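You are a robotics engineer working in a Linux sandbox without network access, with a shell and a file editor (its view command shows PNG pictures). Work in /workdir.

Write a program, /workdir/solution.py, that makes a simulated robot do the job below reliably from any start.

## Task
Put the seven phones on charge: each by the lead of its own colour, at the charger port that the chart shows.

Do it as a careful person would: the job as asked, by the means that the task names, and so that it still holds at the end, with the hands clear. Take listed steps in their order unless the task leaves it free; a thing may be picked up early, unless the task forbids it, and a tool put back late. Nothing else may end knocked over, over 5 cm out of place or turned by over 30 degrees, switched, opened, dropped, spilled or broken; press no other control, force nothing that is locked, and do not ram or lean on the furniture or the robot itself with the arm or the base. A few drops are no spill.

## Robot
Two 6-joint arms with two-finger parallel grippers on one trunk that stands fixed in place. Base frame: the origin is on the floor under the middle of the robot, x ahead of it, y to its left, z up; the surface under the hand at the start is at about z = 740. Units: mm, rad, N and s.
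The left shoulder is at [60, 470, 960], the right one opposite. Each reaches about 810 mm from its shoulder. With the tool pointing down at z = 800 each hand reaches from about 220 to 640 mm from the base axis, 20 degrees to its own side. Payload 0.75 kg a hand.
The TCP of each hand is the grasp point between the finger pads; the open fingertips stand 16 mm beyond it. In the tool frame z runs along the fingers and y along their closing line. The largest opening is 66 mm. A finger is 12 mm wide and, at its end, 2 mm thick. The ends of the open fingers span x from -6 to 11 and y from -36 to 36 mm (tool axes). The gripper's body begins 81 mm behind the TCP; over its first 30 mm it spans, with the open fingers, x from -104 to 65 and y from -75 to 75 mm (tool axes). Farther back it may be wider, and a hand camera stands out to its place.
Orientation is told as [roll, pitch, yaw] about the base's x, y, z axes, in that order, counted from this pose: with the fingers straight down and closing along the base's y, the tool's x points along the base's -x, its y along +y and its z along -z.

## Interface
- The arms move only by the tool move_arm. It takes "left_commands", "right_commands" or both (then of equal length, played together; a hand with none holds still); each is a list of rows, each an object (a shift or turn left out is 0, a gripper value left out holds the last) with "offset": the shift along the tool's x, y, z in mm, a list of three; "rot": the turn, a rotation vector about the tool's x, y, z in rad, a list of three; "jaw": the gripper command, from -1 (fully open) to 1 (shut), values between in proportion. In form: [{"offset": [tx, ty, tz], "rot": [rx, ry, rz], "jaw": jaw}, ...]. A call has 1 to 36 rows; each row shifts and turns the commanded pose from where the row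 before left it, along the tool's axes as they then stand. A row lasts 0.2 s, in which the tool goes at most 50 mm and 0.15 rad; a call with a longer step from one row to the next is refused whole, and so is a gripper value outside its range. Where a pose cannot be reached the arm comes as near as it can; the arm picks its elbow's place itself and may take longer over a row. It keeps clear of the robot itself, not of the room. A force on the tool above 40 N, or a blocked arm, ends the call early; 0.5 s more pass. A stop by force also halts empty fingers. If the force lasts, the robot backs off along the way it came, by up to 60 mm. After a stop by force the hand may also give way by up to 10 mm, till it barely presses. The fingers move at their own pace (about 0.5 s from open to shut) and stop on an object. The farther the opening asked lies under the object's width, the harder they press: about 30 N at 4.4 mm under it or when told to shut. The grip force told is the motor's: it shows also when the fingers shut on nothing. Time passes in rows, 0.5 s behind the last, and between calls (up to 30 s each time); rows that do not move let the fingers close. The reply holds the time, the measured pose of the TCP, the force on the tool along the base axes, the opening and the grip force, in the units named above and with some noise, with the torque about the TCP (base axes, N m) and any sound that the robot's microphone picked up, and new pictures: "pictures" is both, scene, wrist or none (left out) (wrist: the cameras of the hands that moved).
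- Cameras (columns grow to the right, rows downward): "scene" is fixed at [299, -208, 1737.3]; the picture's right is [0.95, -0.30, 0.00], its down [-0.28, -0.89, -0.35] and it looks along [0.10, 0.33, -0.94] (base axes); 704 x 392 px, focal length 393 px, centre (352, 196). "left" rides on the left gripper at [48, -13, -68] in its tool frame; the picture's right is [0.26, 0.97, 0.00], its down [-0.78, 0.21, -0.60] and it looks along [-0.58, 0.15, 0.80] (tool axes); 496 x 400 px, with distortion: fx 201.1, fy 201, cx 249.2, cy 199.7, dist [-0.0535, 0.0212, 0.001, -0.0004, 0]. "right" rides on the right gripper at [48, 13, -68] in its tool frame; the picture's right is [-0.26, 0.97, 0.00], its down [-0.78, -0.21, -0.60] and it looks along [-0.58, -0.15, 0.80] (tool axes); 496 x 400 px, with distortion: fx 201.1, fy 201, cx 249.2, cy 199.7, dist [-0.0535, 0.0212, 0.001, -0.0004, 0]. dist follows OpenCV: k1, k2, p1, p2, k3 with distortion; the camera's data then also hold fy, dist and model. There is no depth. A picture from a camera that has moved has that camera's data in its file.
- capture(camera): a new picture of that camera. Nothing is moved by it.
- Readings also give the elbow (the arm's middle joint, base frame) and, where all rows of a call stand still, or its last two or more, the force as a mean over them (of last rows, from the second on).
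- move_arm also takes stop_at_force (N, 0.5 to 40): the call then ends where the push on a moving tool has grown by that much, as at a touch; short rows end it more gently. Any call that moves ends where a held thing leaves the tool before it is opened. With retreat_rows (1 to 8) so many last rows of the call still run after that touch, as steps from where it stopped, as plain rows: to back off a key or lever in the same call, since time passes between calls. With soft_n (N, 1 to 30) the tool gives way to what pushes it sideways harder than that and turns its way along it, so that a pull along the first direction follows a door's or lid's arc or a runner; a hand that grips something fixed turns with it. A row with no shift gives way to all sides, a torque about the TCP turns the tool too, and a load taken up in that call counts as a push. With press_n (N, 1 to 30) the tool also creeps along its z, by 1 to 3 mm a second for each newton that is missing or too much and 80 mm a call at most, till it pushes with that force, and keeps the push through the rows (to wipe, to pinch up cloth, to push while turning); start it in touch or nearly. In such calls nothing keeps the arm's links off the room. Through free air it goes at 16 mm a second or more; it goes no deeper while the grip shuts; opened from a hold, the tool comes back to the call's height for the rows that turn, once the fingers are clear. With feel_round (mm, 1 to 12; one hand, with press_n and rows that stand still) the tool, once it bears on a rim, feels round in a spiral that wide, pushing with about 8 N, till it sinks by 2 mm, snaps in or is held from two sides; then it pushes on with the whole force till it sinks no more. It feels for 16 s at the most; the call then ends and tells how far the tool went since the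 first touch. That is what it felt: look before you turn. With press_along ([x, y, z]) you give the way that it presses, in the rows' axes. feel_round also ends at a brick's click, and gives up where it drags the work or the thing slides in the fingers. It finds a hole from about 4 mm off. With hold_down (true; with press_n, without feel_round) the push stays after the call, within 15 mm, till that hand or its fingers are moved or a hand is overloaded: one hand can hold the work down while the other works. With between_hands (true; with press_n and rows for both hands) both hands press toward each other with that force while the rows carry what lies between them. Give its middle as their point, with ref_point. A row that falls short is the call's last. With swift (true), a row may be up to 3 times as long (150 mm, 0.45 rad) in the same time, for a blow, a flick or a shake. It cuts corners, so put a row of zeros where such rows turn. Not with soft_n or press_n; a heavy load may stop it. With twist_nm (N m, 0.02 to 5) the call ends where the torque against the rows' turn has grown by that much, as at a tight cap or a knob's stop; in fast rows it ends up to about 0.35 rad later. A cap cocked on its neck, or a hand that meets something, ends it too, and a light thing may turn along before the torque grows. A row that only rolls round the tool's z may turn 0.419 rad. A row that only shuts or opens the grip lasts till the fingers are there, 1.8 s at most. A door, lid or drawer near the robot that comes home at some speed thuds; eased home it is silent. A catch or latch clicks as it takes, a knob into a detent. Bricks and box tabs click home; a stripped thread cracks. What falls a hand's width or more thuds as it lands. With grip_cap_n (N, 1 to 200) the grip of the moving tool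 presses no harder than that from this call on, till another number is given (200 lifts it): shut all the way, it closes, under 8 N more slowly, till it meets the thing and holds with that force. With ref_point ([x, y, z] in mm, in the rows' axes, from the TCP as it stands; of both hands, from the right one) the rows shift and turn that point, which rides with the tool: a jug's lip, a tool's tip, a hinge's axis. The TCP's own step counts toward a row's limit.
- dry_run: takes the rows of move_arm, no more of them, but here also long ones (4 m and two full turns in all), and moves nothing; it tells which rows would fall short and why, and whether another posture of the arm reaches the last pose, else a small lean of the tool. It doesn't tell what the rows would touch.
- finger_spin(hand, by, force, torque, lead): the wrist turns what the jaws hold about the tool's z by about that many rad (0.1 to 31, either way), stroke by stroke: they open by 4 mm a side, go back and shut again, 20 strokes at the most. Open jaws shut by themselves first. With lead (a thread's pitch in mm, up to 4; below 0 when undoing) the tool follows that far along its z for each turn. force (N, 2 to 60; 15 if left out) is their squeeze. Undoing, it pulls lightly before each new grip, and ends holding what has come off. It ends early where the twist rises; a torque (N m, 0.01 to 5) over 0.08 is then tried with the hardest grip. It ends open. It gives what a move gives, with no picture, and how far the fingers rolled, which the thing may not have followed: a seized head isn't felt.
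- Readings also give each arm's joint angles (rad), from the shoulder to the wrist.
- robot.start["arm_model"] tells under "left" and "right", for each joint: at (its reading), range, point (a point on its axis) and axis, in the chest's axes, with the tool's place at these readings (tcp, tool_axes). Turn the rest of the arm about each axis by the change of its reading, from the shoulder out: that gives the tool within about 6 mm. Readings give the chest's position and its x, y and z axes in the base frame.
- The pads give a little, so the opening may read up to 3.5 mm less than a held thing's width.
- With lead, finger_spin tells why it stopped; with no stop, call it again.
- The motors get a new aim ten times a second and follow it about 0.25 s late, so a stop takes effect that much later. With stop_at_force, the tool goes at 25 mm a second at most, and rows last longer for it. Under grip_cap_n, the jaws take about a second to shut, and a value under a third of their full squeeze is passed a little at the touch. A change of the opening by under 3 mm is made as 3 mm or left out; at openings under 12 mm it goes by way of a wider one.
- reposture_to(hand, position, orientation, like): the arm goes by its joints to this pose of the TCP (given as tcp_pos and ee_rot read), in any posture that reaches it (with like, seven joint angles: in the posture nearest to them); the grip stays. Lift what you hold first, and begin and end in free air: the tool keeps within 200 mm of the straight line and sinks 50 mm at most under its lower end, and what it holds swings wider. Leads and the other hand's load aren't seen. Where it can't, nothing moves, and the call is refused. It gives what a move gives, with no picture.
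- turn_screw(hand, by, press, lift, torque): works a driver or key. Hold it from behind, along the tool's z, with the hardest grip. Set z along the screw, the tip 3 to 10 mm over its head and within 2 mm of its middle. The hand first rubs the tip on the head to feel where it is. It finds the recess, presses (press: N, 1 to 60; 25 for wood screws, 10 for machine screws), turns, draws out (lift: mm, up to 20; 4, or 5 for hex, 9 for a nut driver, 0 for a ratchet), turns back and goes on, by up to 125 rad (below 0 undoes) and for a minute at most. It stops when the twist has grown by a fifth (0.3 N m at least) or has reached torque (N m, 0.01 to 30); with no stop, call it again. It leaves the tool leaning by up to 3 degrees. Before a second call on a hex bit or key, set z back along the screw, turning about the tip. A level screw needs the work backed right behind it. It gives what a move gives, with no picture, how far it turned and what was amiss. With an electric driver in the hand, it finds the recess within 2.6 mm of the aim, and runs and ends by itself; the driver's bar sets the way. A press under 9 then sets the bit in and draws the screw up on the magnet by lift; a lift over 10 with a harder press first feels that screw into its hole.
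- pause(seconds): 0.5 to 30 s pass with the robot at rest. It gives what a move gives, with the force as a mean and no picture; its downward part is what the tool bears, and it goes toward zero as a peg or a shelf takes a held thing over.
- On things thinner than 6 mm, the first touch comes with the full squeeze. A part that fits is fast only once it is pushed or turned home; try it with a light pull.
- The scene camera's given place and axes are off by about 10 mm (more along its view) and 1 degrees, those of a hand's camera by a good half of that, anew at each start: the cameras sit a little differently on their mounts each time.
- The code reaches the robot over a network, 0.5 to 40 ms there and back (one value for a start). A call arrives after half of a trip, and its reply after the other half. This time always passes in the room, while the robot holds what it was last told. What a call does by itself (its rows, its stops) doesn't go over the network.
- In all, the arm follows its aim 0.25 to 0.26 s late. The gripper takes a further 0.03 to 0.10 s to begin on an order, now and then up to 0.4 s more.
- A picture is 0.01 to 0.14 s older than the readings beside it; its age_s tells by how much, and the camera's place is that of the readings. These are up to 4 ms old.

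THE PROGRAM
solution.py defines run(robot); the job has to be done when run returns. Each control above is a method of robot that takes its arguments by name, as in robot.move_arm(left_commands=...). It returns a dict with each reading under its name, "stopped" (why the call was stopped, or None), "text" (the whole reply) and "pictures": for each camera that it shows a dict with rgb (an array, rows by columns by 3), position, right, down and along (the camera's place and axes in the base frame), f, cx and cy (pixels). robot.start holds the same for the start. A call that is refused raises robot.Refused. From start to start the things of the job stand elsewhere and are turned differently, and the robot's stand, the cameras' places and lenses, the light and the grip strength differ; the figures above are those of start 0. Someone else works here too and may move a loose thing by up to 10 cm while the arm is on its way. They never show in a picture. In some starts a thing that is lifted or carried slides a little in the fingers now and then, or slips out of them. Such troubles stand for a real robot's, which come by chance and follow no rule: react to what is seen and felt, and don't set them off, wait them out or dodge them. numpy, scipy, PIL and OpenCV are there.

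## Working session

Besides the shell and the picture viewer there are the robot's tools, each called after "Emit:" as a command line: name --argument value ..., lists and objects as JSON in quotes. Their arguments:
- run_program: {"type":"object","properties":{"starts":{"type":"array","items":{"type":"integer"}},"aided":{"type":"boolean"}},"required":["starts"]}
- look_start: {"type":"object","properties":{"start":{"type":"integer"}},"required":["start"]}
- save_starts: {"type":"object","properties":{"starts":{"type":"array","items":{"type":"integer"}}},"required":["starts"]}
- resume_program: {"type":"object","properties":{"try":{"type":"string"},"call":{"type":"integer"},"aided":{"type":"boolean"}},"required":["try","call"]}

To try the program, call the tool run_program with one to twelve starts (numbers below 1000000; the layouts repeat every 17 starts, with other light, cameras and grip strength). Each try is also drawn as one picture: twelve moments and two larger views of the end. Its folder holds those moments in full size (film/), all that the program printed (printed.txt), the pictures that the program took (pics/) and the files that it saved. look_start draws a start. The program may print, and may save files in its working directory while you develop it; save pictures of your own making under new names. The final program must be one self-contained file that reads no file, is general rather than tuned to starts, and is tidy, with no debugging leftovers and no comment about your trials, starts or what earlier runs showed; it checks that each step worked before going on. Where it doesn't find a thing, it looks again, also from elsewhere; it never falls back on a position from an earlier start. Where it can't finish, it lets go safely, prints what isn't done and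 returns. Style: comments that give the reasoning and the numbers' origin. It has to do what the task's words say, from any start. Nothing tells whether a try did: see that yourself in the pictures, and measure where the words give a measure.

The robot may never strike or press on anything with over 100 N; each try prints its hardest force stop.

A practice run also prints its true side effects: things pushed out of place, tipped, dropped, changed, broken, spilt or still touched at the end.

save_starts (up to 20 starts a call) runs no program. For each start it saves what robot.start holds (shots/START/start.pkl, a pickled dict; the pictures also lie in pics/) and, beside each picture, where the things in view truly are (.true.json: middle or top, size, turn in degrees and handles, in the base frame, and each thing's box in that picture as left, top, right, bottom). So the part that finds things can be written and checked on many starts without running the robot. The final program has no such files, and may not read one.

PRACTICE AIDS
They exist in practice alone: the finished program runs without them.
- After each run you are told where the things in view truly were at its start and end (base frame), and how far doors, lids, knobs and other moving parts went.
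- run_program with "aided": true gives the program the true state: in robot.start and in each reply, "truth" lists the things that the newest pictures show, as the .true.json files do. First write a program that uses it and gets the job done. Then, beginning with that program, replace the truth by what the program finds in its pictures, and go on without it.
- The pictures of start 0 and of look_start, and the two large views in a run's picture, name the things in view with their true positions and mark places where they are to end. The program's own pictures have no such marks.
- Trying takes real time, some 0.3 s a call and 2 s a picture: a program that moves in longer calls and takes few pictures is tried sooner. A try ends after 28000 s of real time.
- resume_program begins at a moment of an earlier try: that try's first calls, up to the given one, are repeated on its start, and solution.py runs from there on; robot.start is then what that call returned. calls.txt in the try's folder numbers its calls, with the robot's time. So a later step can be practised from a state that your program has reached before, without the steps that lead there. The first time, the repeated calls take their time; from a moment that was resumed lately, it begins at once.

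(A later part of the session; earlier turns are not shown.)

```bash
cd /workdir; cat src/d_arm.py; cat dev/lib.py
```

```text
# ---------------------------------------------------------------- the arms

DOWN = np.diag([-1.0, 1.0, -1.0])  # the tool's axes with the fingers straight down
JOINTS = [0, 1, 3, 4, 5, 6]  # the third of the seven readings belongs to no joint


def aim(point, lean, heading=0.0):
    """A hand pose whose fingers lean forward from straight down and face along `heading`."""
    return Pose(turn(heading * Z) @ turn(-lean * Y) @ DOWN, point)


class Chain:
    """One arm's kinematics, from the robot's own model."""

    def __init__(self, start, side):
        model = start["arm_model"][side]
        chest = np.array(start["chest position"])
        self.at = np.array(model["at"])[JOINTS]
        self.limits = np.array(model["range"])[JOINTS]
        self.points = np.array(model["point"])[JOINTS] + chest
        self.axes = unit(np.array(model["axis"])[JOINTS])
        self.tool = Pose(Rotation.from_matrix(np.array(model["tool_axes"]).T).as_matrix(), model["tcp"] + chest)

    def forward(self, q):
        """Tool pose and its Jacobian."""
        link, points, axes = Pose(), [], []
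        for point, axis, R in zip(self.points, self.axes, turn(self.axes * (q - self.at)[:, None])):
            points.append(link(point))
            axes.append(link.R @ axis)
            link = link @ Pose(R, point - R @ point)
        tool = link @ self.tool
        return tool, np.vstack([np.cross(axes, tool.p - np.array(points)).T, np.array(axes).T])

    def solve(self, pose, q):
        """Joint angles near q that give this pose, or None."""
        q = np.array(q, float)
        for _ in range(40):
            tool, J = self.forward(q)
            step = np.linalg.lstsq(J, pose.minus(tool), rcond=None)[0]
            if abs(step).max() < 1e-6:
                return q
            q += step * min(1, 0.4 / abs(step).max())
        return None

    def posture(self, pose):
        """The one set of joint angles for this pose with the elbow up and the wrist bent its usual way."""
        away = pose.p - self.points[0]
        turned = self.axes[0, 2] * np.arctan2(away[1], away[0])
        q = self.solve(pose, [turned, 0.6, 1.6, -0.5, 0.8, turned + 0.5])
        if q is not None and np.sin(q[4]) < 0:
            q = self.solve(pose, q * [1, 1, 1, 1, -1, 1] + [0, 0, 0, np.pi, 0, np.pi])
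        if q is None:
            return None
        q = (q + np.pi) % (2 * np.pi) - np.pi
        return q if ((q > self.limits[:, 0] + 0.02) & (q < self.limits[:, 1] - 0.02)).all() else None


class Arm:
    """Moves one hand in the station's frame and learns, from every picture, where it truly is.

    A Kalman filter holds the station's place in the base frame (x, y, z, yaw), the six joints'
    zero errors, what is left of the camera mount's error, and a small local error (gear play)
    that fades as the hand moves on.
    """
    STATIC = np.r_[100, 100, 4, 0.2, np.array([1.2, 0.6, 0.6, 3.5, 2, 3.5]) * DEG, [0.7] * 3, [0.3 * DEG] * 3]
    LOCAL = np.r_[[0.5] * 3, [0.15 * DEG] * 3]
    STIFFNESS = 1e3 * np.array([76, 220, 232, 58, 120, 20])  # N mm per rad, from torque and lag in a push

    def __init__(self, robot, side):
        self.robot, self.side = robot, side
        self.sign = 1 if side == "left" else -1
        self.chain = Chain(robot.start, side)
        self.mount = nominal_mount(side)
        self.state = np.r_[500.0, 100.0, TABLE_Z, np.zeros(19)]  # a rough middle of the table
        self.doubt = np.diag(np.r_[self.STATIC, self.LOCAL] ** 2)
        self.q = self.wood = None
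        self.snaps = self.pops = 0  # plugs heard to latch and to come out while this arm moved
        self.read(robot.start)
        self.command = self.told

    def read(self, reply):
        def own(name):
            return np.array(reply[f"{self.side}_{name}"], float)
        self.told = Pose(Rotation.from_euler("xyz", own("ee_rot")).as_matrix() @ DOWN, own("tcp_pos"))
        # Joint readings come in steps of 0.1 degree, 1 mm at the hand; the pose reads ten times finer.
        coarse = own("joint angles")[JOINTS]
        tool, J = self.chain.forward(coarse)
        weighted = J.T @ spread([0.05] * 3, [0.03 * DEG] * 3)
        q = coarse + np.linalg.solve(weighted @ J + spread([0.1 * DEG] * 6), weighted @ self.told.minus(tool))
        if self.q is not None:
            keep = np.r_[np.ones(16), np.full(6, np.exp(-abs(q - self.q).sum() / 0.3))]
            self.state *= keep
            self.doubt = self.doubt * np.outer(keep, keep) + np.diag(np.r_[np.zeros(16), self.LOCAL ** 2] * (1 - keep ** 2))
        self.q, self.reply = q, reply
        self.opening, self.force = float(own("opening")), own("force")
        self.snaps += (reply.get("heard") or "").count("snap")
        self.pops += (reply.get("heard") or "").count("pop")

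    @staticmethod
    def station_in_base(state):
        return Pose(turn(state[3] * Z), state[:3])

    def in_base(self, vector):
        return turn(self.state[3] * Z) @ vector

    def camera_at(self, q, state):
        tool = self.chain.forward(q + state[4:10])[0]
        return (self.station_in_base(state).inv() @ tool @ self.mount.moved(state[10:16])).moved(state[16:])

    @property
    def camera(self):
        return self.camera_at(self.q, self.state)

    @property
    def hand(self):
        return self.camera @ self.mount.inv()

    def joints_for(self, hand):
        """The readings at which the fingers would truly have this pose, or None."""
        camera = (hand @ self.mount).moved(-self.state[16:])
        q = self.chain.posture(self.station_in_base(self.state) @ camera @ self.mount.moved(self.state[10:16]).inv())
        return None if q is None else q - self.state[4:10]

    # ---- seeing

    def picture(self):
        picture = Picture(self.reply["pictures"][self.side])
        picture.fingers = finger_mask(picture, self.mount, self.opening)
        self.wood = wood_in(picture) if self.wood is None else self.wood
        picture.balanced = (picture.rgb * WOOD / self.wood).astype(np.float32)
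        return picture

    def camera_slopes(self):
        camera = self.camera
        return slopes(lambda step: self.camera_at(self.q, self.state + step).minus(camera), len(self.state))

    def learn(self, fit):
        """Takes in a measured camera pose."""
        before = self.state
        noise = np.linalg.inv(fit.information + spread([1e3] * 3, [10] * 3))
        for _ in range(3):
            H = self.camera_slopes()
            gain = self.doubt @ H.T @ np.linalg.inv(H @ self.doubt @ H.T + noise)
            self.state = before + gain @ (fit.pose.minus(self.camera) + H @ (self.state - before))
        self.doubt = self.doubt - gain @ H @ self.doubt

    def locate(self, picture, afresh=False, covered=0):
        """Matches the station to the picture and learns from it. Returns the fit, or None."""
        hidden = cv2.dilate(picture.fingers | covered, np.ones((7, 7)))

        def usable(camera, edges, uv):
            return ~behind_charger(camera.p, edges.points) & (sample(hidden, uv) == 0)

        H = self.camera_slopes()
        doubt = H @ self.doubt @ H.T
        if afresh:
            guesses = search_station(picture, self.told @ self.mount, hidden)
            prior = spread([20] * 3, [3 * DEG] * 3)
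        else:
            draws = np.random.default_rng(0).multivariate_normal(np.zeros(6), doubt, 12)
            guesses = [self.camera] + [self.camera.moved(1.5 * draw) for draw in draws]
            prior = np.linalg.inv(9 * doubt)
        fits = []
        for guess in guesses:
            fits.append(fit_edges([(picture, picture.value, STATION, usable)], guess, prior, (5, 4, 3, 2, 2, 1.5, 1.5)))
            if fits[-1].share > 0.8 and not afresh:
                break
        # A right match seats over 80 % of the edges that leads do not cover, a wrong one under half.
        fit = max(fits, key=lambda f: len(f.seated), default=None)
        if fit is None or fit.share < 0.55 or len(fit.seated) < 25:
            return None
        self.learn(fit)
        return fit

    # ---- moving

    def rows_to(self, pose, pace=35.0, count=1):
        """Rows that take the command straight to this base-frame pose at `pace` mm a row."""
        start, change, rows = self.command, pose.minus(self.command), []
        count = max(count, int(np.ceil(max(np.linalg.norm(change[:3]) / pace, np.linalg.norm(change[3:]) / 0.12))))
        for k in range(1, count + 1):
            # The robot keeps only tenths of a millimetre of a row, so the rest is carried on.
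            step = self.command.inv() @ start.moved(change * k / count)
            offset, rot = step.p.round(1), turn_vector(step.R).round(3)
            rows.append({"offset": offset.tolist(), "rot": rot.tolist()})
            self.command = self.command @ Pose(turn(rot), offset)
        return rows

    def play(self, rows, look, **options):
        for first in range(0, len(rows), 36):
            if look and first + 36 >= len(rows):
                options["pictures"] = "wrist"
            try:
                self.read(self.robot.move_arm(**{f"{self.side}_commands": rows[first:first + 36]}, **options))
                stop = self.reply["stopped"]
            except self.robot.Refused as refusal:
                stop = refusal
            if stop:
                self.command = self.told
                raise Trouble(stop)

    def finish(self, rows, opening=None, look=False, **options):
        """Plays the rows, with the fingers going to `opening` on the way, and comes to rest."""
        # A picture is older than its readings, so the arm must stand still before it is taken.
        rows = rows + [{}, {}]
        if opening is not None:
            rows[0]["jaw"] = 1 - opening / 33
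        self.play(rows, look, **options)

    def needs(self, hand):
        q = self.joints_for(hand)
        if q is None:
            raise Trouble(f"the {self.side} hand cannot reach {hand.p.round()}")
        return q

    def go(self, hand, pace=20.0, **more):
        """Straight to this hand pose."""
        q = self.needs(hand)
        if abs(q - self.q)[3] > 1.2:  # so near its dead point the wrist cannot keep up with a straight line
            return self.swing(q, **more)
        self.finish(self.rows_to(self.chain.forward(q)[0], pace), **more)
        self.check_arrival()

    def check_arrival(self):
        # Near its own body the robot stops short without saying so, and takes further rows from there.
        # Sag and friction alone make up to 20 mm and 0.05 rad.
        short = self.command.minus(self.told)
        if np.linalg.norm(short[:3]) > 35 or np.linalg.norm(short[3:]) > 0.2:
            self.command = self.told
            raise Trouble(f"the {self.side} hand stopped short")

    def swing(self, q, **more):
        """To these joint angles by the joints, which never folds the wrist through its dead point."""
        start = self.chain.solve(self.command, self.q)
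        start = self.q if start is None else start
        goal = self.chain.forward(q)[0].p
        count = int(max(abs(q - start).max() / 0.12, np.linalg.norm(goal - self.command.p) / 32)) + 1
        floor, rows = min(goal[2], self.command.p[2]), []
        for k in range(1, count + 1):
            # The joints' way is an arc, which must not sag toward the table.
            pose = self.chain.forward(start + (q - start) * k / count)[0]
            rows += self.rows_to(pose.shifted(max(floor - pose.p[2], 0) * Z), 45.0)
        self.finish(rows, **more)
        self.check_arrival()

    def travel(self, hand, **more):
        self.swing(self.needs(hand), **more)

    def nudge(self, shift, pace=10.0, **more):
        """Shifts the command, and so keeps what earlier nudges did against the joints' friction."""
        self.finish(self.rows_to(self.command.shifted(self.in_base(shift)), pace, 2), **more)

    def descend(self, hand):
        """From just above this pose: down in short steps, each correcting the last. Returns whether it got there."""
        for height, gain in ((11, 0.8), (7.5, 0.6), (4, 0.5), (0.7, 0.4)):
            self.nudge((hand.p + height * Z - self.hand.p) * [gain, gain, 1])
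            note('  down', height, self.hand.minus(hand) * SC, self.force)  #dev
        return self.hand.p[2] < hand.p[2] + 3.5  # a cord's thickness would be 4

    def rise(self):
        """Up to where the fingertips pass 25 mm over the phones."""
        if self.hand.p[2] < 100:
            self.nudge((105 - self.hand.p[2]) * Z, pace=20)
        # Rows are only steps, so after a stop the robot's command may differ from the one kept here.
        with suppress(self.robot.Refused):
            self.read(self.robot.reposture_to(
                hand=self.side, position=self.command.p.tolist(), like=self.reply[f"{self.side}_joint angles"],
                orientation=Rotation.from_matrix(self.command.R @ DOWN).as_euler("xyz").tolist()))

    def grip(self, opening, look=False):
        self.finish([{}], opening, look)

    def ease(self, hand):
        """Degrees to spare at this pose before the wrist's dead point, a joint's stop or a straight elbow."""
        q = self.joints_for(hand)
        if q is None:
            return -np.inf
        # Dry runs tell that the robot's stand stops a low hand where its camera comes to x = 200.
        tool = self.chain.forward(q)[0]
        if tool(self.mount.p)[0] < 215 and tool.p[2] < TABLE_Z + 85:
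            return -np.inf
        stops = np.minimum(q - self.chain.limits[:, 0], self.chain.limits[:, 1] - q).min()
        return min(q[4] - 8 * DEG, 2 * (stops - 2 * DEG), (q[2] - 30 * DEG) / 2, (130 * DEG - abs(q[3])) / 3) / DEG

    def give(self, point, force):
        """How far the command must lie beyond the hand (base frame) to push with `force` at its `point`."""
        tool, J = self.chain.forward(self.q)
        force = self.in_base(force)
        return J @ (J.T @ np.r_[force, np.cross(tool.R @ point, force)] / self.STIFFNESS)


class Trouble(Exception):
    """A step did not work out."""
import pickle,glob,time,sys
exec(''.join(open(f).read() for f in sorted(glob.glob('/workdir/src/[a-y]_*.py'))))
exec(open('/workdir/dev/devbase.py').read())
def told(r,s): return Pose(Rotation.from_euler('xyz',r[s+'_ee_rot']).as_matrix()@DOWN,r[s+'_tcp_pos'])
def replay(logs,start,s,cmd=None):
    "yields log entry, commanded pose"
    cmd=cmd or told(start,s)
    for l in logs:
        for row in l['args'].get(s+'_commands',[]): cmd=cmd@Pose(turn(np.round(row.get('rot',[0,0,0]),3)),np.round(row.get('offset',[0,0,0]),1))
        if s+'_commands' in l['args']:
            if l['r']['stopped']: cmd=told(l['r'],s)
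            yield l,cmd
class Fake:
    class Refused(Exception): pass
    def __init__(s,start): s.start=start;s.n=0
    def reposture_to(s,**k): raise s.Refused()
def grid(ims,cols,out='v/a.png'):
    ims=list(ims)
    while len(ims)%cols: ims.append(np.zeros_like(ims[0]))
    cv2.imwrite(out,np.vstack([np.hstack(ims[i:i+cols]) for i in range(0,len(ims),cols)]))
def note(*a): print(*[fmt(x) for x in a])
def views(run,upto=9999):
    "replays the calibration of a Job run; yields (call, arm, picture, log entry)"
    start,logs=load(run)
    arms={s:Arm(Fake(start),s) for s in('left','right')};sh={s:[] for s in arms}
    for l in logs:
        if l['n']>upto: break
        for s,a in arms.items():
            if s+'_commands' not in l['args']: continue
            a.read(l['r'])
            if s not in l['r']['pictures']: continue
            rgb(l['r']['pictures'][s]);p=a.picture();sh[s].append((p,a.opening))
            if len(sh[s])==2: a.mount=fit_mount(s,sh[s])
            if len(sh[s])>2: a.locate(p,len(sh[s])==3);yield l['n'],a,p,l

def load(run,pictures=True):
    "start, logs; each picture gets 'file', and rgb(p) reads it"
    d=glob.glob('/workdir/runs/'+run.replace('_start','_').replace('_','_start'))[0]
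    start,logs=pickle.load(open(d+'/log.pkl','rb'))
    ps=[p for l in logs for p in l['r']['pictures'].values()]
    fs=sorted(glob.glob(d+'/pics/*.png'),key=lambda f:int(f.split('/')[-1].split('_')[0]))
    for p,f in zip(ps,fs[len(fs)-len(ps):]): p['file']=f
    return start,logs
def rgb(p):
    if 'rgb' not in p: p['rgb']=cv2.imread(p['file'])[:,:,::-1].copy()
    return p['rgb']
```

```bash
cd /workdir; cat src/e_hold.py; sed -n 1,360p src/f_job.py
```

```text
# ---------------------------------------------------------------- one plug in one hand

FINGERTIP = np.array([[-0.4, 0, 16], [9.3, 0, 16]])  # its front and rear corner, tool frame
CARRY_Z = 78.0  # just clear of the phones: the higher a plug goes, the more it tugs at other leads
ROAM_Z = 85.0  # for empty fingertips: over the phones and the cords that hang from them
GAP = 5.5  # from finger to plug before the grip: twice the hand's error, yet little room for a cord

End = namedtuple("End", "colour plug")
# The fingers lean forward by `lean` and meet the lead `back` mm behind the plug's shoulder.
Grip = namedtuple("Grip", "arm lean back")


def hand_at(plug, pose, grip):
    """The hand that grips a plug in this pose, with the fingertips as low as its underside."""
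    hand = aim([0, 0, 0], grip.lean, pose.heading)
    tips, spot = hand(FINGERTIP), pose(-grip.back * X)
    under = pose(-min(grip.back, plug.length) * X)[2] - plug.height / 2
    # Heights from one picture are up to 3 mm off, so a plug that seems so near a top lies on it.
    top = CHARGER_TOP if spot[0] > 0 and under > CHARGER_TOP - 5 else 0
    return hand.shifted(np.r_[spot[:2] - tips.mean(0)[:2], max(under - 3, top) - tips[:, 2].min()])


def hand_points(opening):
    """Points on the outside of the fingers, the camera and the gripper's body (tool frame)."""
    up = np.arange(0, 84, 4.0)[:, None]
    finger = np.vstack([[x, opening / 2 + 2.1, 16] + up * [slope, 0.44, -1]
                        for x, slope in ((-0.4, -0.37), (4.5, -0.08), (9.3, 0.2))])
    return np.vstack([finger, finger * [1, -1, 1], np.mgrid[35:66:10, -36:37:12, -56:-55].reshape(3, -1).T,
                      np.mgrid[-104:66:13, -75:76:15, -81:-80].reshape(3, -1).T])


def clearance(points, columns):
    """How far the points stay from upright columns, each given as its x range, y range and top."""
    x, y, z = points.T[..., None]
    near, far, right, left, top = np.transpose(columns)
    return np.max([near - x, x - far, right - y, y - left, z - top], 0).min()


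class Hold:
    """A plug between the fingers; `inside` is its pose in the hand's frame."""

    def __init__(self, end, grip, pose):
        self.end, self.grip, self.inside = end, grip, grip.arm.hand.inv() @ pose
        self.arm, self.plug = grip.arm, end.plug
        self.snaps = np.inf  # how many had been heard when this plug came to its mouth
        self.square()

    def square(self):
        """The fingers centre and square a plug, and leave the rest of its pose as it was."""
        square = aim([0, 0, 0], self.grip.lean).inv()
        self.inside = square.moved(self.inside.minus(square) * [1, 0, 1, 0, 1, 0])

    @property
    def home(self):
        """A plug snaps audibly as it latches; neither its depth nor the force tells that as surely."""
        return self.arm.snaps > self.snaps

    @property
    def lie(self):
        """How the plug lies between the fingers, by their opening; None if that fits no side of it."""
        # The pads give by about half a millimetre. Corner to corner a plug is 1.5 mm wider than flat;
        # a cord caught beside it adds more than two, and the other kind of plug differs by four.
        width = self.arm.opening + 0.6
        if -1.3 < width - self.plug.width < 2:
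            return "flat" if width < self.plug.width + 0.7 else "on edge"
        return "on its side" if abs(width + 0.5 - self.plug.height) < 1 else None

    @property
    def askew(self):
        return self.plug is not BARE and self.lie in ("on edge", "on its side")

    @property
    def tip(self):
        return (self.arm.hand @ self.inside)(self.plug.tongue * X)

    def hand_for(self, tip):
        """The hand pose that holds the plug level and straight with its tip at this point."""
        return Pose(p=tip - self.plug.tongue * X) @ self.inside.inv()

    def check(self):
        if self.lie not in ("flat", "on edge"):
            raise Trouble(f"the fingers are {self.arm.opening} mm apart, which is not the plug's width")

    def lift(self, columns, height=CARRY_Z):
        """Draws the plug back from whatever is over it, and raises it."""
        pose, half = self.arm.hand @ self.inside, self.plug.width / 2
        body = pose(np.mgrid[-self.plug.length:self.plug.tongue:8j, -half:half:3j, 0:1].reshape(3, -1).T)
        back = next((b for b in range(0, 60, 5) if clearance(body - b * X, columns) > 3), 60)
        if back:
            self.arm.nudge(-back * X + Z)
        self.arm.nudge(max(height - pose.p[2], 0) * Z, pace=15)

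    def lay_down(self, pose, height, roll):
        hand = hand_at(self.plug, pose, self.grip)
        self.arm.travel(hand.shifted(height * Z))
        if roll:
            rolled = pose @ Pose(turn(roll * X)) @ pose.inv() @ hand
            rolled = rolled.shifted((5 - rolled(hand_points(self.plug.width + 2 * GAP))[:, 2].min()) * Z)
            if self.arm.ease(rolled) > 0 and abs(self.arm.needs(rolled) - self.arm.q).max() < 1.2:
                hand = rolled
        self.arm.go(hand.shifted(10 * Z))
        self.arm.nudge((hand.p[2] + 2 - self.arm.hand.p[2]) * Z)

    def measure(self):
        """Finds the plug between the fingers, and the hand before the station, in the last picture."""
        arm = self.arm
        self.check()
        picture = arm.picture()
        near = finger_mask(picture, arm.mount, arm.opening, [np.sign(arm.mount.p[1])])
        # The fingers leave it free only to slide and pivot in their own plane, unless a twisted cord
        # had rolled it and they have caught it corner to corner, which is 25 degrees off flat.
        rolls, play = ((-25, 0, 25), 7) if self.askew else ((0,), 1)
        if not self.askew:
            self.square()  # a push may have set it flat
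        prior = spread(3, 0.3, 3, play * DEG, 5 * DEG, play * DEG)
        fit = fit_plug(picture, arm.mount, *self.end, self.inside, prior, hidden=near)
        if fit.share < (0.95 if self.askew else 0.75):
            slips = [self.inside @ Pose(turn(np.array([roll, pitch, 0]) * DEG), (shift - self.grip.back) * X)
                     @ Pose(p=self.grip.back * X) for roll in rolls for pitch in (-15, 0, 15) for shift in (-4, 4)]
            # Seen end on, a plug's outline fits almost anywhere, so a large pivot has to fit clearly better.
            fit = max([fit] + [fit_plug(picture, arm.mount, *self.end, slip, prior, 8, near) for slip in slips],
                      key=lambda f: f.share - overspill(picture, arm.mount, *self.end, f.pose)
                      - 0.3 * abs((self.inside.inv() @ f.pose).minus(Pose())[4]))
        note('  measure', fit.share, len(fit.seated), (self.inside.inv() @ fit.pose).minus(Pose()) * SC, arm.opening)  #dev
        snap(picture, arm.mount, self.plug, fit.pose)  #dev
        if fit.share < 0.6:
            raise Trouble("the plug cannot be made out between the fingers")
        self.inside = fit.pose
        if self.inside.inv()(FINGERTIP)[:, 0].max() > -2:
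            raise Trouble("the fingers are too far forward for the plug to go home")
        c = arm.hand  #dev
        fit = arm.locate(picture, covered=picture.cover([(arm.mount.inv() @ self.inside)(body_corners(self.plug, 1))]))
        note('  locate', fit and (fit.share, len(fit.seated), arm.hand.minus(c) * SC))  #dev

    def line_up(self, mouth):
        """Brings the tip up to the mouth, until it touches or is 3 mm in."""
        arm = self.arm
        arm.go(self.hand_for(mouth - 19 * X), pace=10, look=True)
        self.measure()
        # While all joints keep turning one way their friction stays the same, so small
        # corrections are followed; once one reverses, the hand sticks for millimetres.
        for gap in (14, 10, 7, 5, 3.5, 2.5):
            arm.nudge((mouth - gap * X - self.tip) * [1, 0.6, 0.6])
            note('  gap', gap, self.tip - mouth, arm.force)  #dev
        # The force reading is mostly friction, so the touch shows as the hand falling behind.
        lag = 0.0
        while lag < 2.0 and self.tip[0] < mouth[0] + 3:
            before = self.tip[0]
            arm.nudge(X + (mouth - self.tip) * [0, 0.6, 0.6])
            lag = max(0.0, lag + 1 - (self.tip[0] - before))
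            note('  feel', lag, self.tip - mouth, arm.force)  #dev

    def push(self, mouth, jab):
        """Pushes straight in, ever harder, until the plug latches or is seen to miss; then relaxes."""
        arm, touch, free, tongue = self.arm, self.tip, self.arm.command, self.plug.tongue
        force, aside, missed, bottomed = 0.0, np.zeros(3), False, False
        while force < 38 and not (bottomed or missed):
            # The latch takes a millimetre early, where the plug can still swing; one more step ends that.
            bottomed, near_stop = self.home, np.linalg.norm(arm.force) > 33
            if bottomed and near_stop:
                break
            # Friction can bring the reading to the robot's 40 N stop before the push is enough.
            # That stop acts a quarter second late, so one larger step still takes effect.
            force += jab if near_stop else 4 if bottomed else 2
            # Pivoting between the pads, the plug would buckle sideways unless the hand is held to its line.
            aside = 0.8 * aside + 0.6 * (touch - self.tip) * [0, 1, 1]
            pushing = free.shifted(arm.in_base(aside + (self.tip - touch) * X))
            try:
                arm.finish(arm.rows_to(pushing.moved(arm.give(self.inside(tongue * X), force * X)), 20, 1))
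            except Trouble:
                missed = True
            note('  push', force, self.tip - mouth, arm.force, self.home, missed)  #dev
            depth = self.tip[0] - mouth[0]
            missed |= abs(self.tip - touch)[1:].max() > 3 or depth > tongue + 4.5 or force >= 18 and depth < 0.5
        arm.finish(arm.rows_to(free.shifted(arm.in_base((self.tip - touch - 2) * X)), 10))
        note('  relaxed', self.tip - mouth, arm.force, self.home)  #dev

    def insert(self, mouth, detour):
        """detour: how far aside to come down, because a cord hangs over the mouth."""
        arm = self.arm
        # Coming down close to the station keeps the cords of other leads behind the plug.
        arm.travel(self.hand_for((mouth - 38 * X + detour * Y) * [1, 1, 0] + CARRY_Z * Z))
        if detour:
            arm.go(self.hand_for(mouth - 30 * X + detour * Y + 5 * Z))
        # From any higher, a narrow plug would show against its phone's rim, which has the same colour.
        above = 0 if self.plug is NARROW else 5 if detour else 12
        arm.go(self.hand_for(mouth - 33 * X + above * Z), look=True)
        self.snaps = arm.snaps
        # The mouth's chamfer catches about a millimetre, so that is the step of the search.
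        for k, aside in enumerate((0 * Z, Z, -Z, 2 * Z, 1.2 * Y, -1.2 * Y, -2 * Z)):
            self.measure()
            self.line_up(mouth + aside)
            self.push(mouth + aside, min(8 + 4 * k, 16))
            if self.home:
                return
            note('  MISSED')  #dev
            arm.nudge((mouth[0] - 33 - self.tip[0]) * X, look=True)
        raise Trouble("the plug does not go in")


# ---------------------------------------------------------------- the job

# With more lean than 40 degrees the hand's camera would come within 15 mm of the table.
LEANS = np.arange(-10, 41, 5) * DEG
BACKS = (15, 12, 18, 21)  # where to grip a plug's body, in mm behind the shoulder
# Seen from 230 mm above, these spots cover all the table in front of the station.
SURVEY = [np.array([x, y, 0.0]) for x, y in ((-50, 330), (-180, 330), (-180, 110), (-50, 110),
                                             (-50, -110), (-180, -110), (-180, -330), (-50, -330))]
TABLE = np.moveaxis(np.mgrid[-300:80:2, -500:500:2, 3:4][..., 0], 0, -1).astype(float)  # cells of the map
COMPASS = np.stack([np.cos(np.arange(24) * 15 * DEG), np.sin(np.arange(24) * 15 * DEG), np.zeros(24)], -1)


def cells(points):
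    return (points[..., 1::-1] - TABLE[0, 0, 1::-1]) / 2


def ends_of(colour):
    return [End(colour, WIDE), End(colour, NARROW)]


def middle_of(end, pose):
    return pose(-end.plug.length / 2 * X)


def under(cover, pose, behind, ahead, near, far):
    """What a map holds, at every millimetre, in two strips on either side of a plug's axis."""
    strip = np.mgrid[behind:ahead, near:far, 0:1].reshape(3, -1).T
    return sample(cover, cells(Pose(turn(pose.heading * Z), pose.p)(np.r_[strip, strip * [1, -1, 1]])))


class Job:
    def __init__(self, robot):
        self.arms = [Arm(robot, "left"), Arm(robot, "right")]
        self.parked = set()
        self.hold = None
        self.chart, self.phones = [], []  # votes
        self.mouths = {}  # end: the mouth that it belongs in
        self.seen = {}  # end: its pose when it was last seen
        self.doubted = []  # (end, place) where a closer look did not bear a sighting out
        self.seated = set()  # ends heard to latch
        self.redone = Counter()  # end: how often it was judged to have left its latch
        self.unlatched = set()  # ends that came out, but may still stick in their mouths
        self.drags = Counter()  # end: how often it was dragged since it was last lifted
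        self.lost = set()  # ends that cannot be seen, or not be taken where they lie
        self.current = None  # the lead whose turn it is
        # A map of each lead: 1 where it lies, 0 where it does not, 0.1 where nothing was seen.
        self.leads = {colour: np.full(TABLE.shape[:2], 0.1, np.float32) for colour in COLOURS}
        self.chance = np.random.default_rng(0)

    # ---- taking turns

    def park(self, arm):
        if arm not in self.parked:
            arm.swing(arm.chain.posture(aim([300, 450 * arm.sign, 1000], 0)))
            self.parked.add(arm)

    def use(self, arm):
        """Both hands work over the same strip of table, so the idle one waits beside its shoulder."""
        self.park(self.arms[arm.side == "left"])
        self.parked.discard(arm)
        return arm

    # ---- getting to know the hands and the station

    def find_mount(self, arm):
        """The black fingers show best against bare table, wide open and half shut."""
        x, y = (400, 400) if arm.side == "left" else (370, -150)
        for dx, dy, dz in ((0, 0, 0), (-30, -60, 20), (0, 50, 40), (-50, 0, 60)):
            arm.swing(arm.chain.posture(aim([x + dx, y + dy, 850 + dz], -20 * DEG)), opening=66, look=True)
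            shots = [(arm.picture(), arm.opening)]
            arm.grip(34, look=True)
            mount = fit_mount(arm.side, shots + [(arm.picture(), arm.opening)])
            note('mount', arm.side, mount and mount.minus(nominal_mount(arm.side)) * SC)  #dev
            if mount:
                arm.mount = mount
                return
        raise Trouble(f"the {arm.side} camera does not make out its fingers")

    def find_station(self, arm):
        y = 150 if arm.side == "left" else 0
        for x, dy, z, lean in ((420, 0, 910, 42), (400, 50, 890, 35), (400, -30, 930, 30), (370, 90, 900, 42)):
< truncated lines 284-320 >
...lots:
                for colour in COLOURS:
                    self.mouths[End(colour, WIDE)] = port_place(ports[colour])
                    self.mouths[End(colour, NARROW)] = socket_place(slots[colour])
                return
            self.look_at_station(self.arms[y < -50], aim([-50, y, 140], 25 * DEG))
        raise Trouble("the chart or the phones' colours cannot be read")

    # ---- finding plugs

    def overlook(self, spot, height):
        """A picture from above this spot, by the hand that gets there with least ado."""
        def view(arm, slant):
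            # With the fingers 8 degrees back from the line of sight, they hide nothing near the spot.
            hand = aim([0, 0, 0], (slant - 8) * DEG)
            hand = hand.shifted(spot + height * (turn(-slant * DEG * Y) @ Z) - hand(arm.mount.p))
            hand = hand.shifted(max(ROAM_Z - hand(FINGERTIP)[:, 2].min(), 0) * Z)
            return min(arm.ease(hand), 8) - 3 * (arm in self.parked) - slant / 8, arm, hand

        _, arm, hand = max((view(arm, slant) for arm in self.arms for slant in (0, 10, 20, 30, 40)), key=lambda v: v[0])
        self.use(arm).travel(hand, opening=66, look=True)
        picture = arm.picture()
        arm.locate(picture)
        uv, shown = table_view(picture, arm.camera, TABLE, steep=0.6)
        for colour, cover in self.leads.items():
            cover[shown] = sample(lead_likeness(picture, colour), uv[shown]) > 0
        return arm, picture

    def sightings(self, arm, picture, colour, around, level=0.0):
        """Loose plugs of this colour."""
        plugged = [arm.camera.inv()(body_corners(end.plug, 3.0) + self.mouths[end])
                   for end in self.seated if end.colour == colour]
        kinds = [plug for plug in (WIDE, NARROW) if End(colour, plug) not in self.seated]
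        return spot_plugs(picture, arm.camera, colour, kinds, around, level, picture.cover(plugged))

    def survey(self):
        """Maps the leads and finds the loose plugs."""
        best = {}
        for spot in SURVEY:
            arm, picture = self.overlook(spot, 230)
            mosaic(arm, picture, spot is SURVEY[0], spot is SURVEY[-1])  #dev
            for colour in filter(self.loose, COLOURS):
                for one in self.sightings(arm, picture, colour, spot):
                    end = End(colour, one.plug)
                    if one.score > best.get(end, 0):
                        best[end], self.seen[end] = one.score, one.pose
        for end in sorted(self.mouths.keys() - self.seen.keys() - self.lost):
            self.attempt(self.find, end)
        for end in best: note('  seen', end.colour, end.plug.name, best[end], self.seen[end].p, self.seen[end].heading / DEG)  #dev

    def sitting(self, end):
        """How far the plug stands out of its mouth, and its pose if that can be made out."""
        mouth, prior, found, out = self.mouths[end], spread(3, 1, 0.7, 2 * DEG, 3 * DEG, 4 * DEG), [], np.inf
        # Home, just out, swung aside, or hanging by its tip. From above a droop hardly shows, so
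        # that guess has to fit much better than the others.
        guesses = [(0, Pose(p=mouth - 0.5 * X)), (0.07, Pose(p=mouth - 5 * X)),
                   (0.25, Pose(turn(-20 * DEG * Y), mouth - 5 * X))]
        guesses += [(0.15, Pose(turn(side * 20 * DEG * Z), mouth - 3 * X - side * Y)) for side in (-1, 1)]
        for aside in (0, 35, -35):
            arm, picture = self.overlook((mouth - 20 * X + aside * Y) * [1, 1, 0], mouth[2] + 120)
            fits = [fit_plug(picture, arm.camera, *end, guess, prior) for _, guess in guesses]
            fit = fits[np.argmax([one.share - handicap for one, (handicap, _) in zip(fits, guesses)])]
            snap(picture, arm.camera, end.plug, fit.pose)  #dev
            note('  sitting', end.colour, end.plug.name, fit.share, fit.pose.minus(Pose(p=mouth)) * SC, tru(arm.reply, f'{end.plug.name} {end.colour} plug'))  #dev
            if fit.share > 0.6 and shows(picture, arm.camera, *end, fit.pose):
                found.append((mouth[0] - fit.pose.p[0], fit.pose))
                # That a plug is out takes a second view, since pulling at a latched one does harm.
                if found[0][0] < 3.2 or len(found) > 1:
                    break
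            if fits[0].share > 0.35 and shows(picture, arm.camera, *end, Pose(p=mouth)):
                out = 2.5  # under cords; halfway between latched and not
        return min(found, key=lambda finding: finding[0], default=(out, None))

    def unseat(self, end):
        note('UNSEAT', end.colour, end.plug.name)  #dev
        self.seated.remove(end)
        self.unlatched.add(end)
        self.redone[end] += 1

    def audit(self):
        """Finds out which plugs it was that were heard to pop out."""
        missing = max(len(self.seated) - sum(arm.snaps - arm.pops for arm in self.arms), 0)
        hand = min(self.arms, key=lambda arm: arm in self.parked).hand.p
        outs = {}
        # Latched, a body stands 0.6 mm off the face, else at least 4 mm; a slanting view may add 2 mm.
        for end in sorted(self.seated, key=lambda end: (end.colour != self.current, abs(self.mouths[end] - hand)[1])):
            if sum(out > 3.2 for out in outs.values()) < missing:
                outs[end] = self.sitting(end)[0] - 0.7 * self.redone[end]
        for end in sorted(outs, key=outs.get, reverse=True)[:missing]:
            self.unseat(end)

    def review(self):
        """A last look at every mouth: a plug that is levered out by its cord makes no sound."""
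        for end in sorted(self.seated, key=lambda end: self.mouths[end][1]):
            out, pose = self.sitting(end)
            # The play in a socket is good for 7 degrees; a plug that is turned farther gets one fresh start.
            if out > 3.9 or pose and abs(pose.heading) > 11 * DEG and not self.redone[end]:
                self.unseat(end)

    def find(self, end):
        """Looks where the plug last was, then before its lead's port, then all over the table."""
        port = self.mouths[End(end.colour, WIDE)]
        last = middle_of(end, self.seen.get(end, Pose(p=port - 70 * X))) * [1, 1, 0]
        spots = [(last, 170), ((port - 70 * X) * [1, 1, 0], 200)]
        spots += [(spot, 230) for spot in sorted(SURVEY, key=lambda spot: np.linalg.norm(spot - last))]
        best, found = -np.inf, None
        for spot, height in spots:
            # No two looks are quite alike, so that one unlucky sheen or overlap does not come back.
            arm, picture = self.overlook(spot + np.r_[self.chance.uniform(-15, 15, 2), 0], height)
            sightings = self.sightings(arm, picture, end.colour, spot)
            for one in sightings or self.sightings(arm, picture, end.colour, spot, CHARGER_TOP):
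                doubts = sum(who == end and np.linalg.norm(place - one.middle) < 15 for who, place in self.doubted)
                score = one.score - 0.15 * doubts - 0.3 * (one.plug is not end.plug)
                note('  find', spot, one.plug.name, one.score, score, one.pose.p, one.pose.heading / DEG)  #dev
                snap(picture, arm.camera, one.plug, one.pose)  #dev
                if score > best:
                    best, found = score, one.pose
            if best > 0.72:
                break
        if found is None:
            self.lost.add(end)
            raise Trouble("the plug is not to be seen")
        self.lost.discard(end)
        self.seen[end] = found
        # Only a view from straight above tells which cords lie over the plug and which beside it.
        if np.linalg.norm((middle_of(end, found) - spot)[:2]) > 35:
            self.overlook(middle_of(end, found) * [1, 1, 0], 170)
        return found

    def follow_cord(self, end, pose):
        """The cord's way from this plug on or, with no pose, from where the cord last shows."""
        def traced_from(plug, pose):
            return trace_cord(picture, arm.camera, end.colour, pose(-(plug.length + SLEEVE) * X),
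                              pose.heading + np.arange(160, 201, 10) * DEG)

        if pose:
            arm, picture = self.overlook(np.maximum(pose(-110 * X) * [1, 1, 0], [-190, -400, 0]), 200)
            way = traced_from(end.plug, pose)[:30]
            traced(picture, arm.camera, way)  #dev
            self.overlook(middle_of(end, pose) * [1, 1, 0], 170)
            return way
        lying = TABLE[self.leads[end.colour] > 0.5]
        if not len(lying):
            raise Trouble("its cord is not to be seen")
        arm, picture = self.overlook(np.r_[self.chance.uniform(-170, -130), np.median(lying[:, 1]), 0], 240)
        other, = set(ends_of(end.colour)) - {end}
        way = traced_from(other.plug, self.seen[other]) if other in self.seen else []
        if len(way) < 25:
            way = max((trace_cord(picture, arm.camera, end.colour, start, np.arange(0, 360, 10) * DEG)
                       for start in self.chance.choice(lying, 5)), key=len)
        traced(picture, arm.camera, way)  #dev
        if len(way) < 12:
            raise Trouble("its cord cannot be followed")
        # A grip in the half next to the lost end leaves slack toward the other one.
        return way[:len(way) // 2:-1]

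    # ---- choosing how to take them

    @property
    def columns(self):
        """What stands firm: charger, rack, and the seated plugs with their sleeves."""
        columns = [(0, CHARGER_DEPTH, -CHARGER_HALF, CHARGER_HALF, CHARGER_TOP),
                   (RACK_X, 220, -RACK_HALF, RACK_HALF, PHONE_TOP)]
        for end in self.seated:
            (x, y, z), plug = self.mouths[end], end.plug
            columns.append((x - plug.length - SLEEVE, x, y - plug.width / 2, y + plug.width / 2, z + plug.height / 2))
        return columns

    def foreign(self, end, pose=None, way=()):
        """A map of all but this plug and its cord's way: 1 for leads that are plugged in, 0.5 for the others."""
        own = np.zeros(TABLE.shape[:2], np.uint8)
        if len(way):
            cv2.polylines(own, [cells(way).round().astype(np.int32)], False, 1, 5)
        if pose:
            x, y, _ = np.moveaxis(Pose(turn(pose.heading * Z), pose.p).inv()(TABLE), -1, 0)
            behind = -x - end.plug.length
            # Colour bleeds by 3 mm, and behind its sleeve the cord may already curve.
            half = np.where(behind < 4, end.plug.width / 2 + 3.5, 4.5 + 0.3 * np.maximum(behind - SLEEVE, 0))
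            own |= (x < end.plug.tongue + 3) & (behind < (SLEEVE + 2 if len(way) else 35)) & (abs(y) < half)
        maps = {**self.leads, end.colour: self.leads[end.colour] * (1 - own)}
        if (wide := End(end.colour, WIDE)) in self.seated:
            # Right over a plug of its own colour, the cord from the port does not show.
            maps[end.colour][(abs(TABLE[..., 1] - self.mouths[wide][1]) < 2.1) & (TABLE[..., 0] > -56)] = 1
        return np.max([cover * (1 if len(self.loose(colour)) < 2 else 0.5) for colour, cover in maps.items()], 0)

    def hemmed(self, end, pose):
        """Whether lifting the plug would take along a cord that lies on it or comes between the fingers."""
        foreign, plug = self.foreign(end, pose), end.plug
        between = (under(foreign, pose, -38, 0, 0.5, plug.width / 2 + GAP + 1) > 0.6).sum()
        on_top = (under(foreign, pose, 2 - plug.length, -2, 0.5, plug.width / 2 - 2) > 0.3).sum()
        note('  hemmed', between, on_top)  #dev
        return max(between, on_top) > 16  # square mm: a piece of cord as long as it is thick

    def grips(self, plug, pose, foreign):
        """(ease, drawback, grip) for each way to take a plug or a spot of cord without striking anything firm."""
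        points, columns = np.r_[hand_points(plug.width + 2 * GAP), hand_points(plug.width - 4)], self.columns
        # Only upright fingers reach a cord on the table with their whole edge.
        backs, liked, span = ((0,), 0, 18) if plug is BARE else (BACKS, 30, 7)
        for back in backs:
            # A cord in the strips where the fingers come down would be pinched too.
            crowded = under(foreign, pose, -back - span, span - back, plug.width / 2 + 2, plug.width / 2 + GAP + 4).mean()
            for arm in self.arms:
                for lean in LEANS:
                    grip = Grip(arm, lean, back)
                    hand = hand_at(plug, pose, grip)
                    if clearance(hand(points) + 3 * Z, columns) > 2 and (ease := arm.ease(hand)) > 0:
                        drawback = 9 * span * crowded + abs(back - backs[0]) / 4 + abs(lean / DEG - liked) / 10
                        yield ease, drawback + self.chance.uniform(0, 0.3), grip

    def ease_at_mouth(self, end, grip):
        """Under 15 degrees of lean the fingers' front edges would meet the charger before the plug is home."""
        mouth = Pose(p=self.mouths[end])
        return grip.arm.ease(hand_at(end.plug, mouth, grip)) if grip.lean > 14 * DEG else -np.inf

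    def direct_grip(self, end, pose):
        """The best grip that takes the plug all the way into its mouth, or None."""
        options = [(min(ease, self.ease_at_mouth(end, grip), 14), drawback, grip)
                   for ease, drawback, grip in self.grips(end.plug, pose, self.foreign(end, pose))]
        best = max((option for option in options if option[0] > 0), key=lambda o: o[0] - o[1], default=None)
        note('  grip', best and (best[0], best[1], best[2].arm.side, best[2].lean / DEG, best[2].back))  #dev
        return best and best[2]

    def free_place(self, end, grip, near):
        """A bare place, not far off, where this grip can lay the plug and one grip can take it home."""
        onward = [other for other in (Grip(arm, lean, 15) for lean in LEANS[::-1] for arm in self.arms)
                  if self.ease_at_mouth(end, other) > 0]
        # Any farther back, most of the cord would hang over the table's edge.
        places = np.mgrid[-180:-49:10, -320:321:10, 0:1].reshape(3, -1).T + end.plug.height / 2 * Z
        middles = places - end.plug.length / 2 * X
        crowded = sample(cv2.blur(self.foreign(end, self.seen[end]), (23, 29)), cells(middles - 5 * X))
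        way = np.linalg.norm((places - near)[:, :2], axis=1)
        snared = self.snared(end, middles)
        costs = 25 * crowded + 4 * snared + way / 90 + 10 * (way < 30)
        for other in set(self.loose(end.colour)) & self.seen.keys() - {end}:
            # Laid across its own lead's other leg, a plug twists the cord and is rolled over by it.
            apart = (places[:, 1] - self.seen[other].p[1]) * np.sign(near[1] - self.seen[other].p[1])
            costs += 3 * np.clip((30 - apart) / 20, 0, 1)
        least, best = np.inf, None
        for cost, place in sorted(zip(costs, places), key=lambda option: option[0]):
            if cost < least and grip.arm.ease(hand_at(end.plug, Pose(p=place), grip)) > 2:
                # Once it is let go, the cord's spring may swing the plug by as much as 45 degrees.
```

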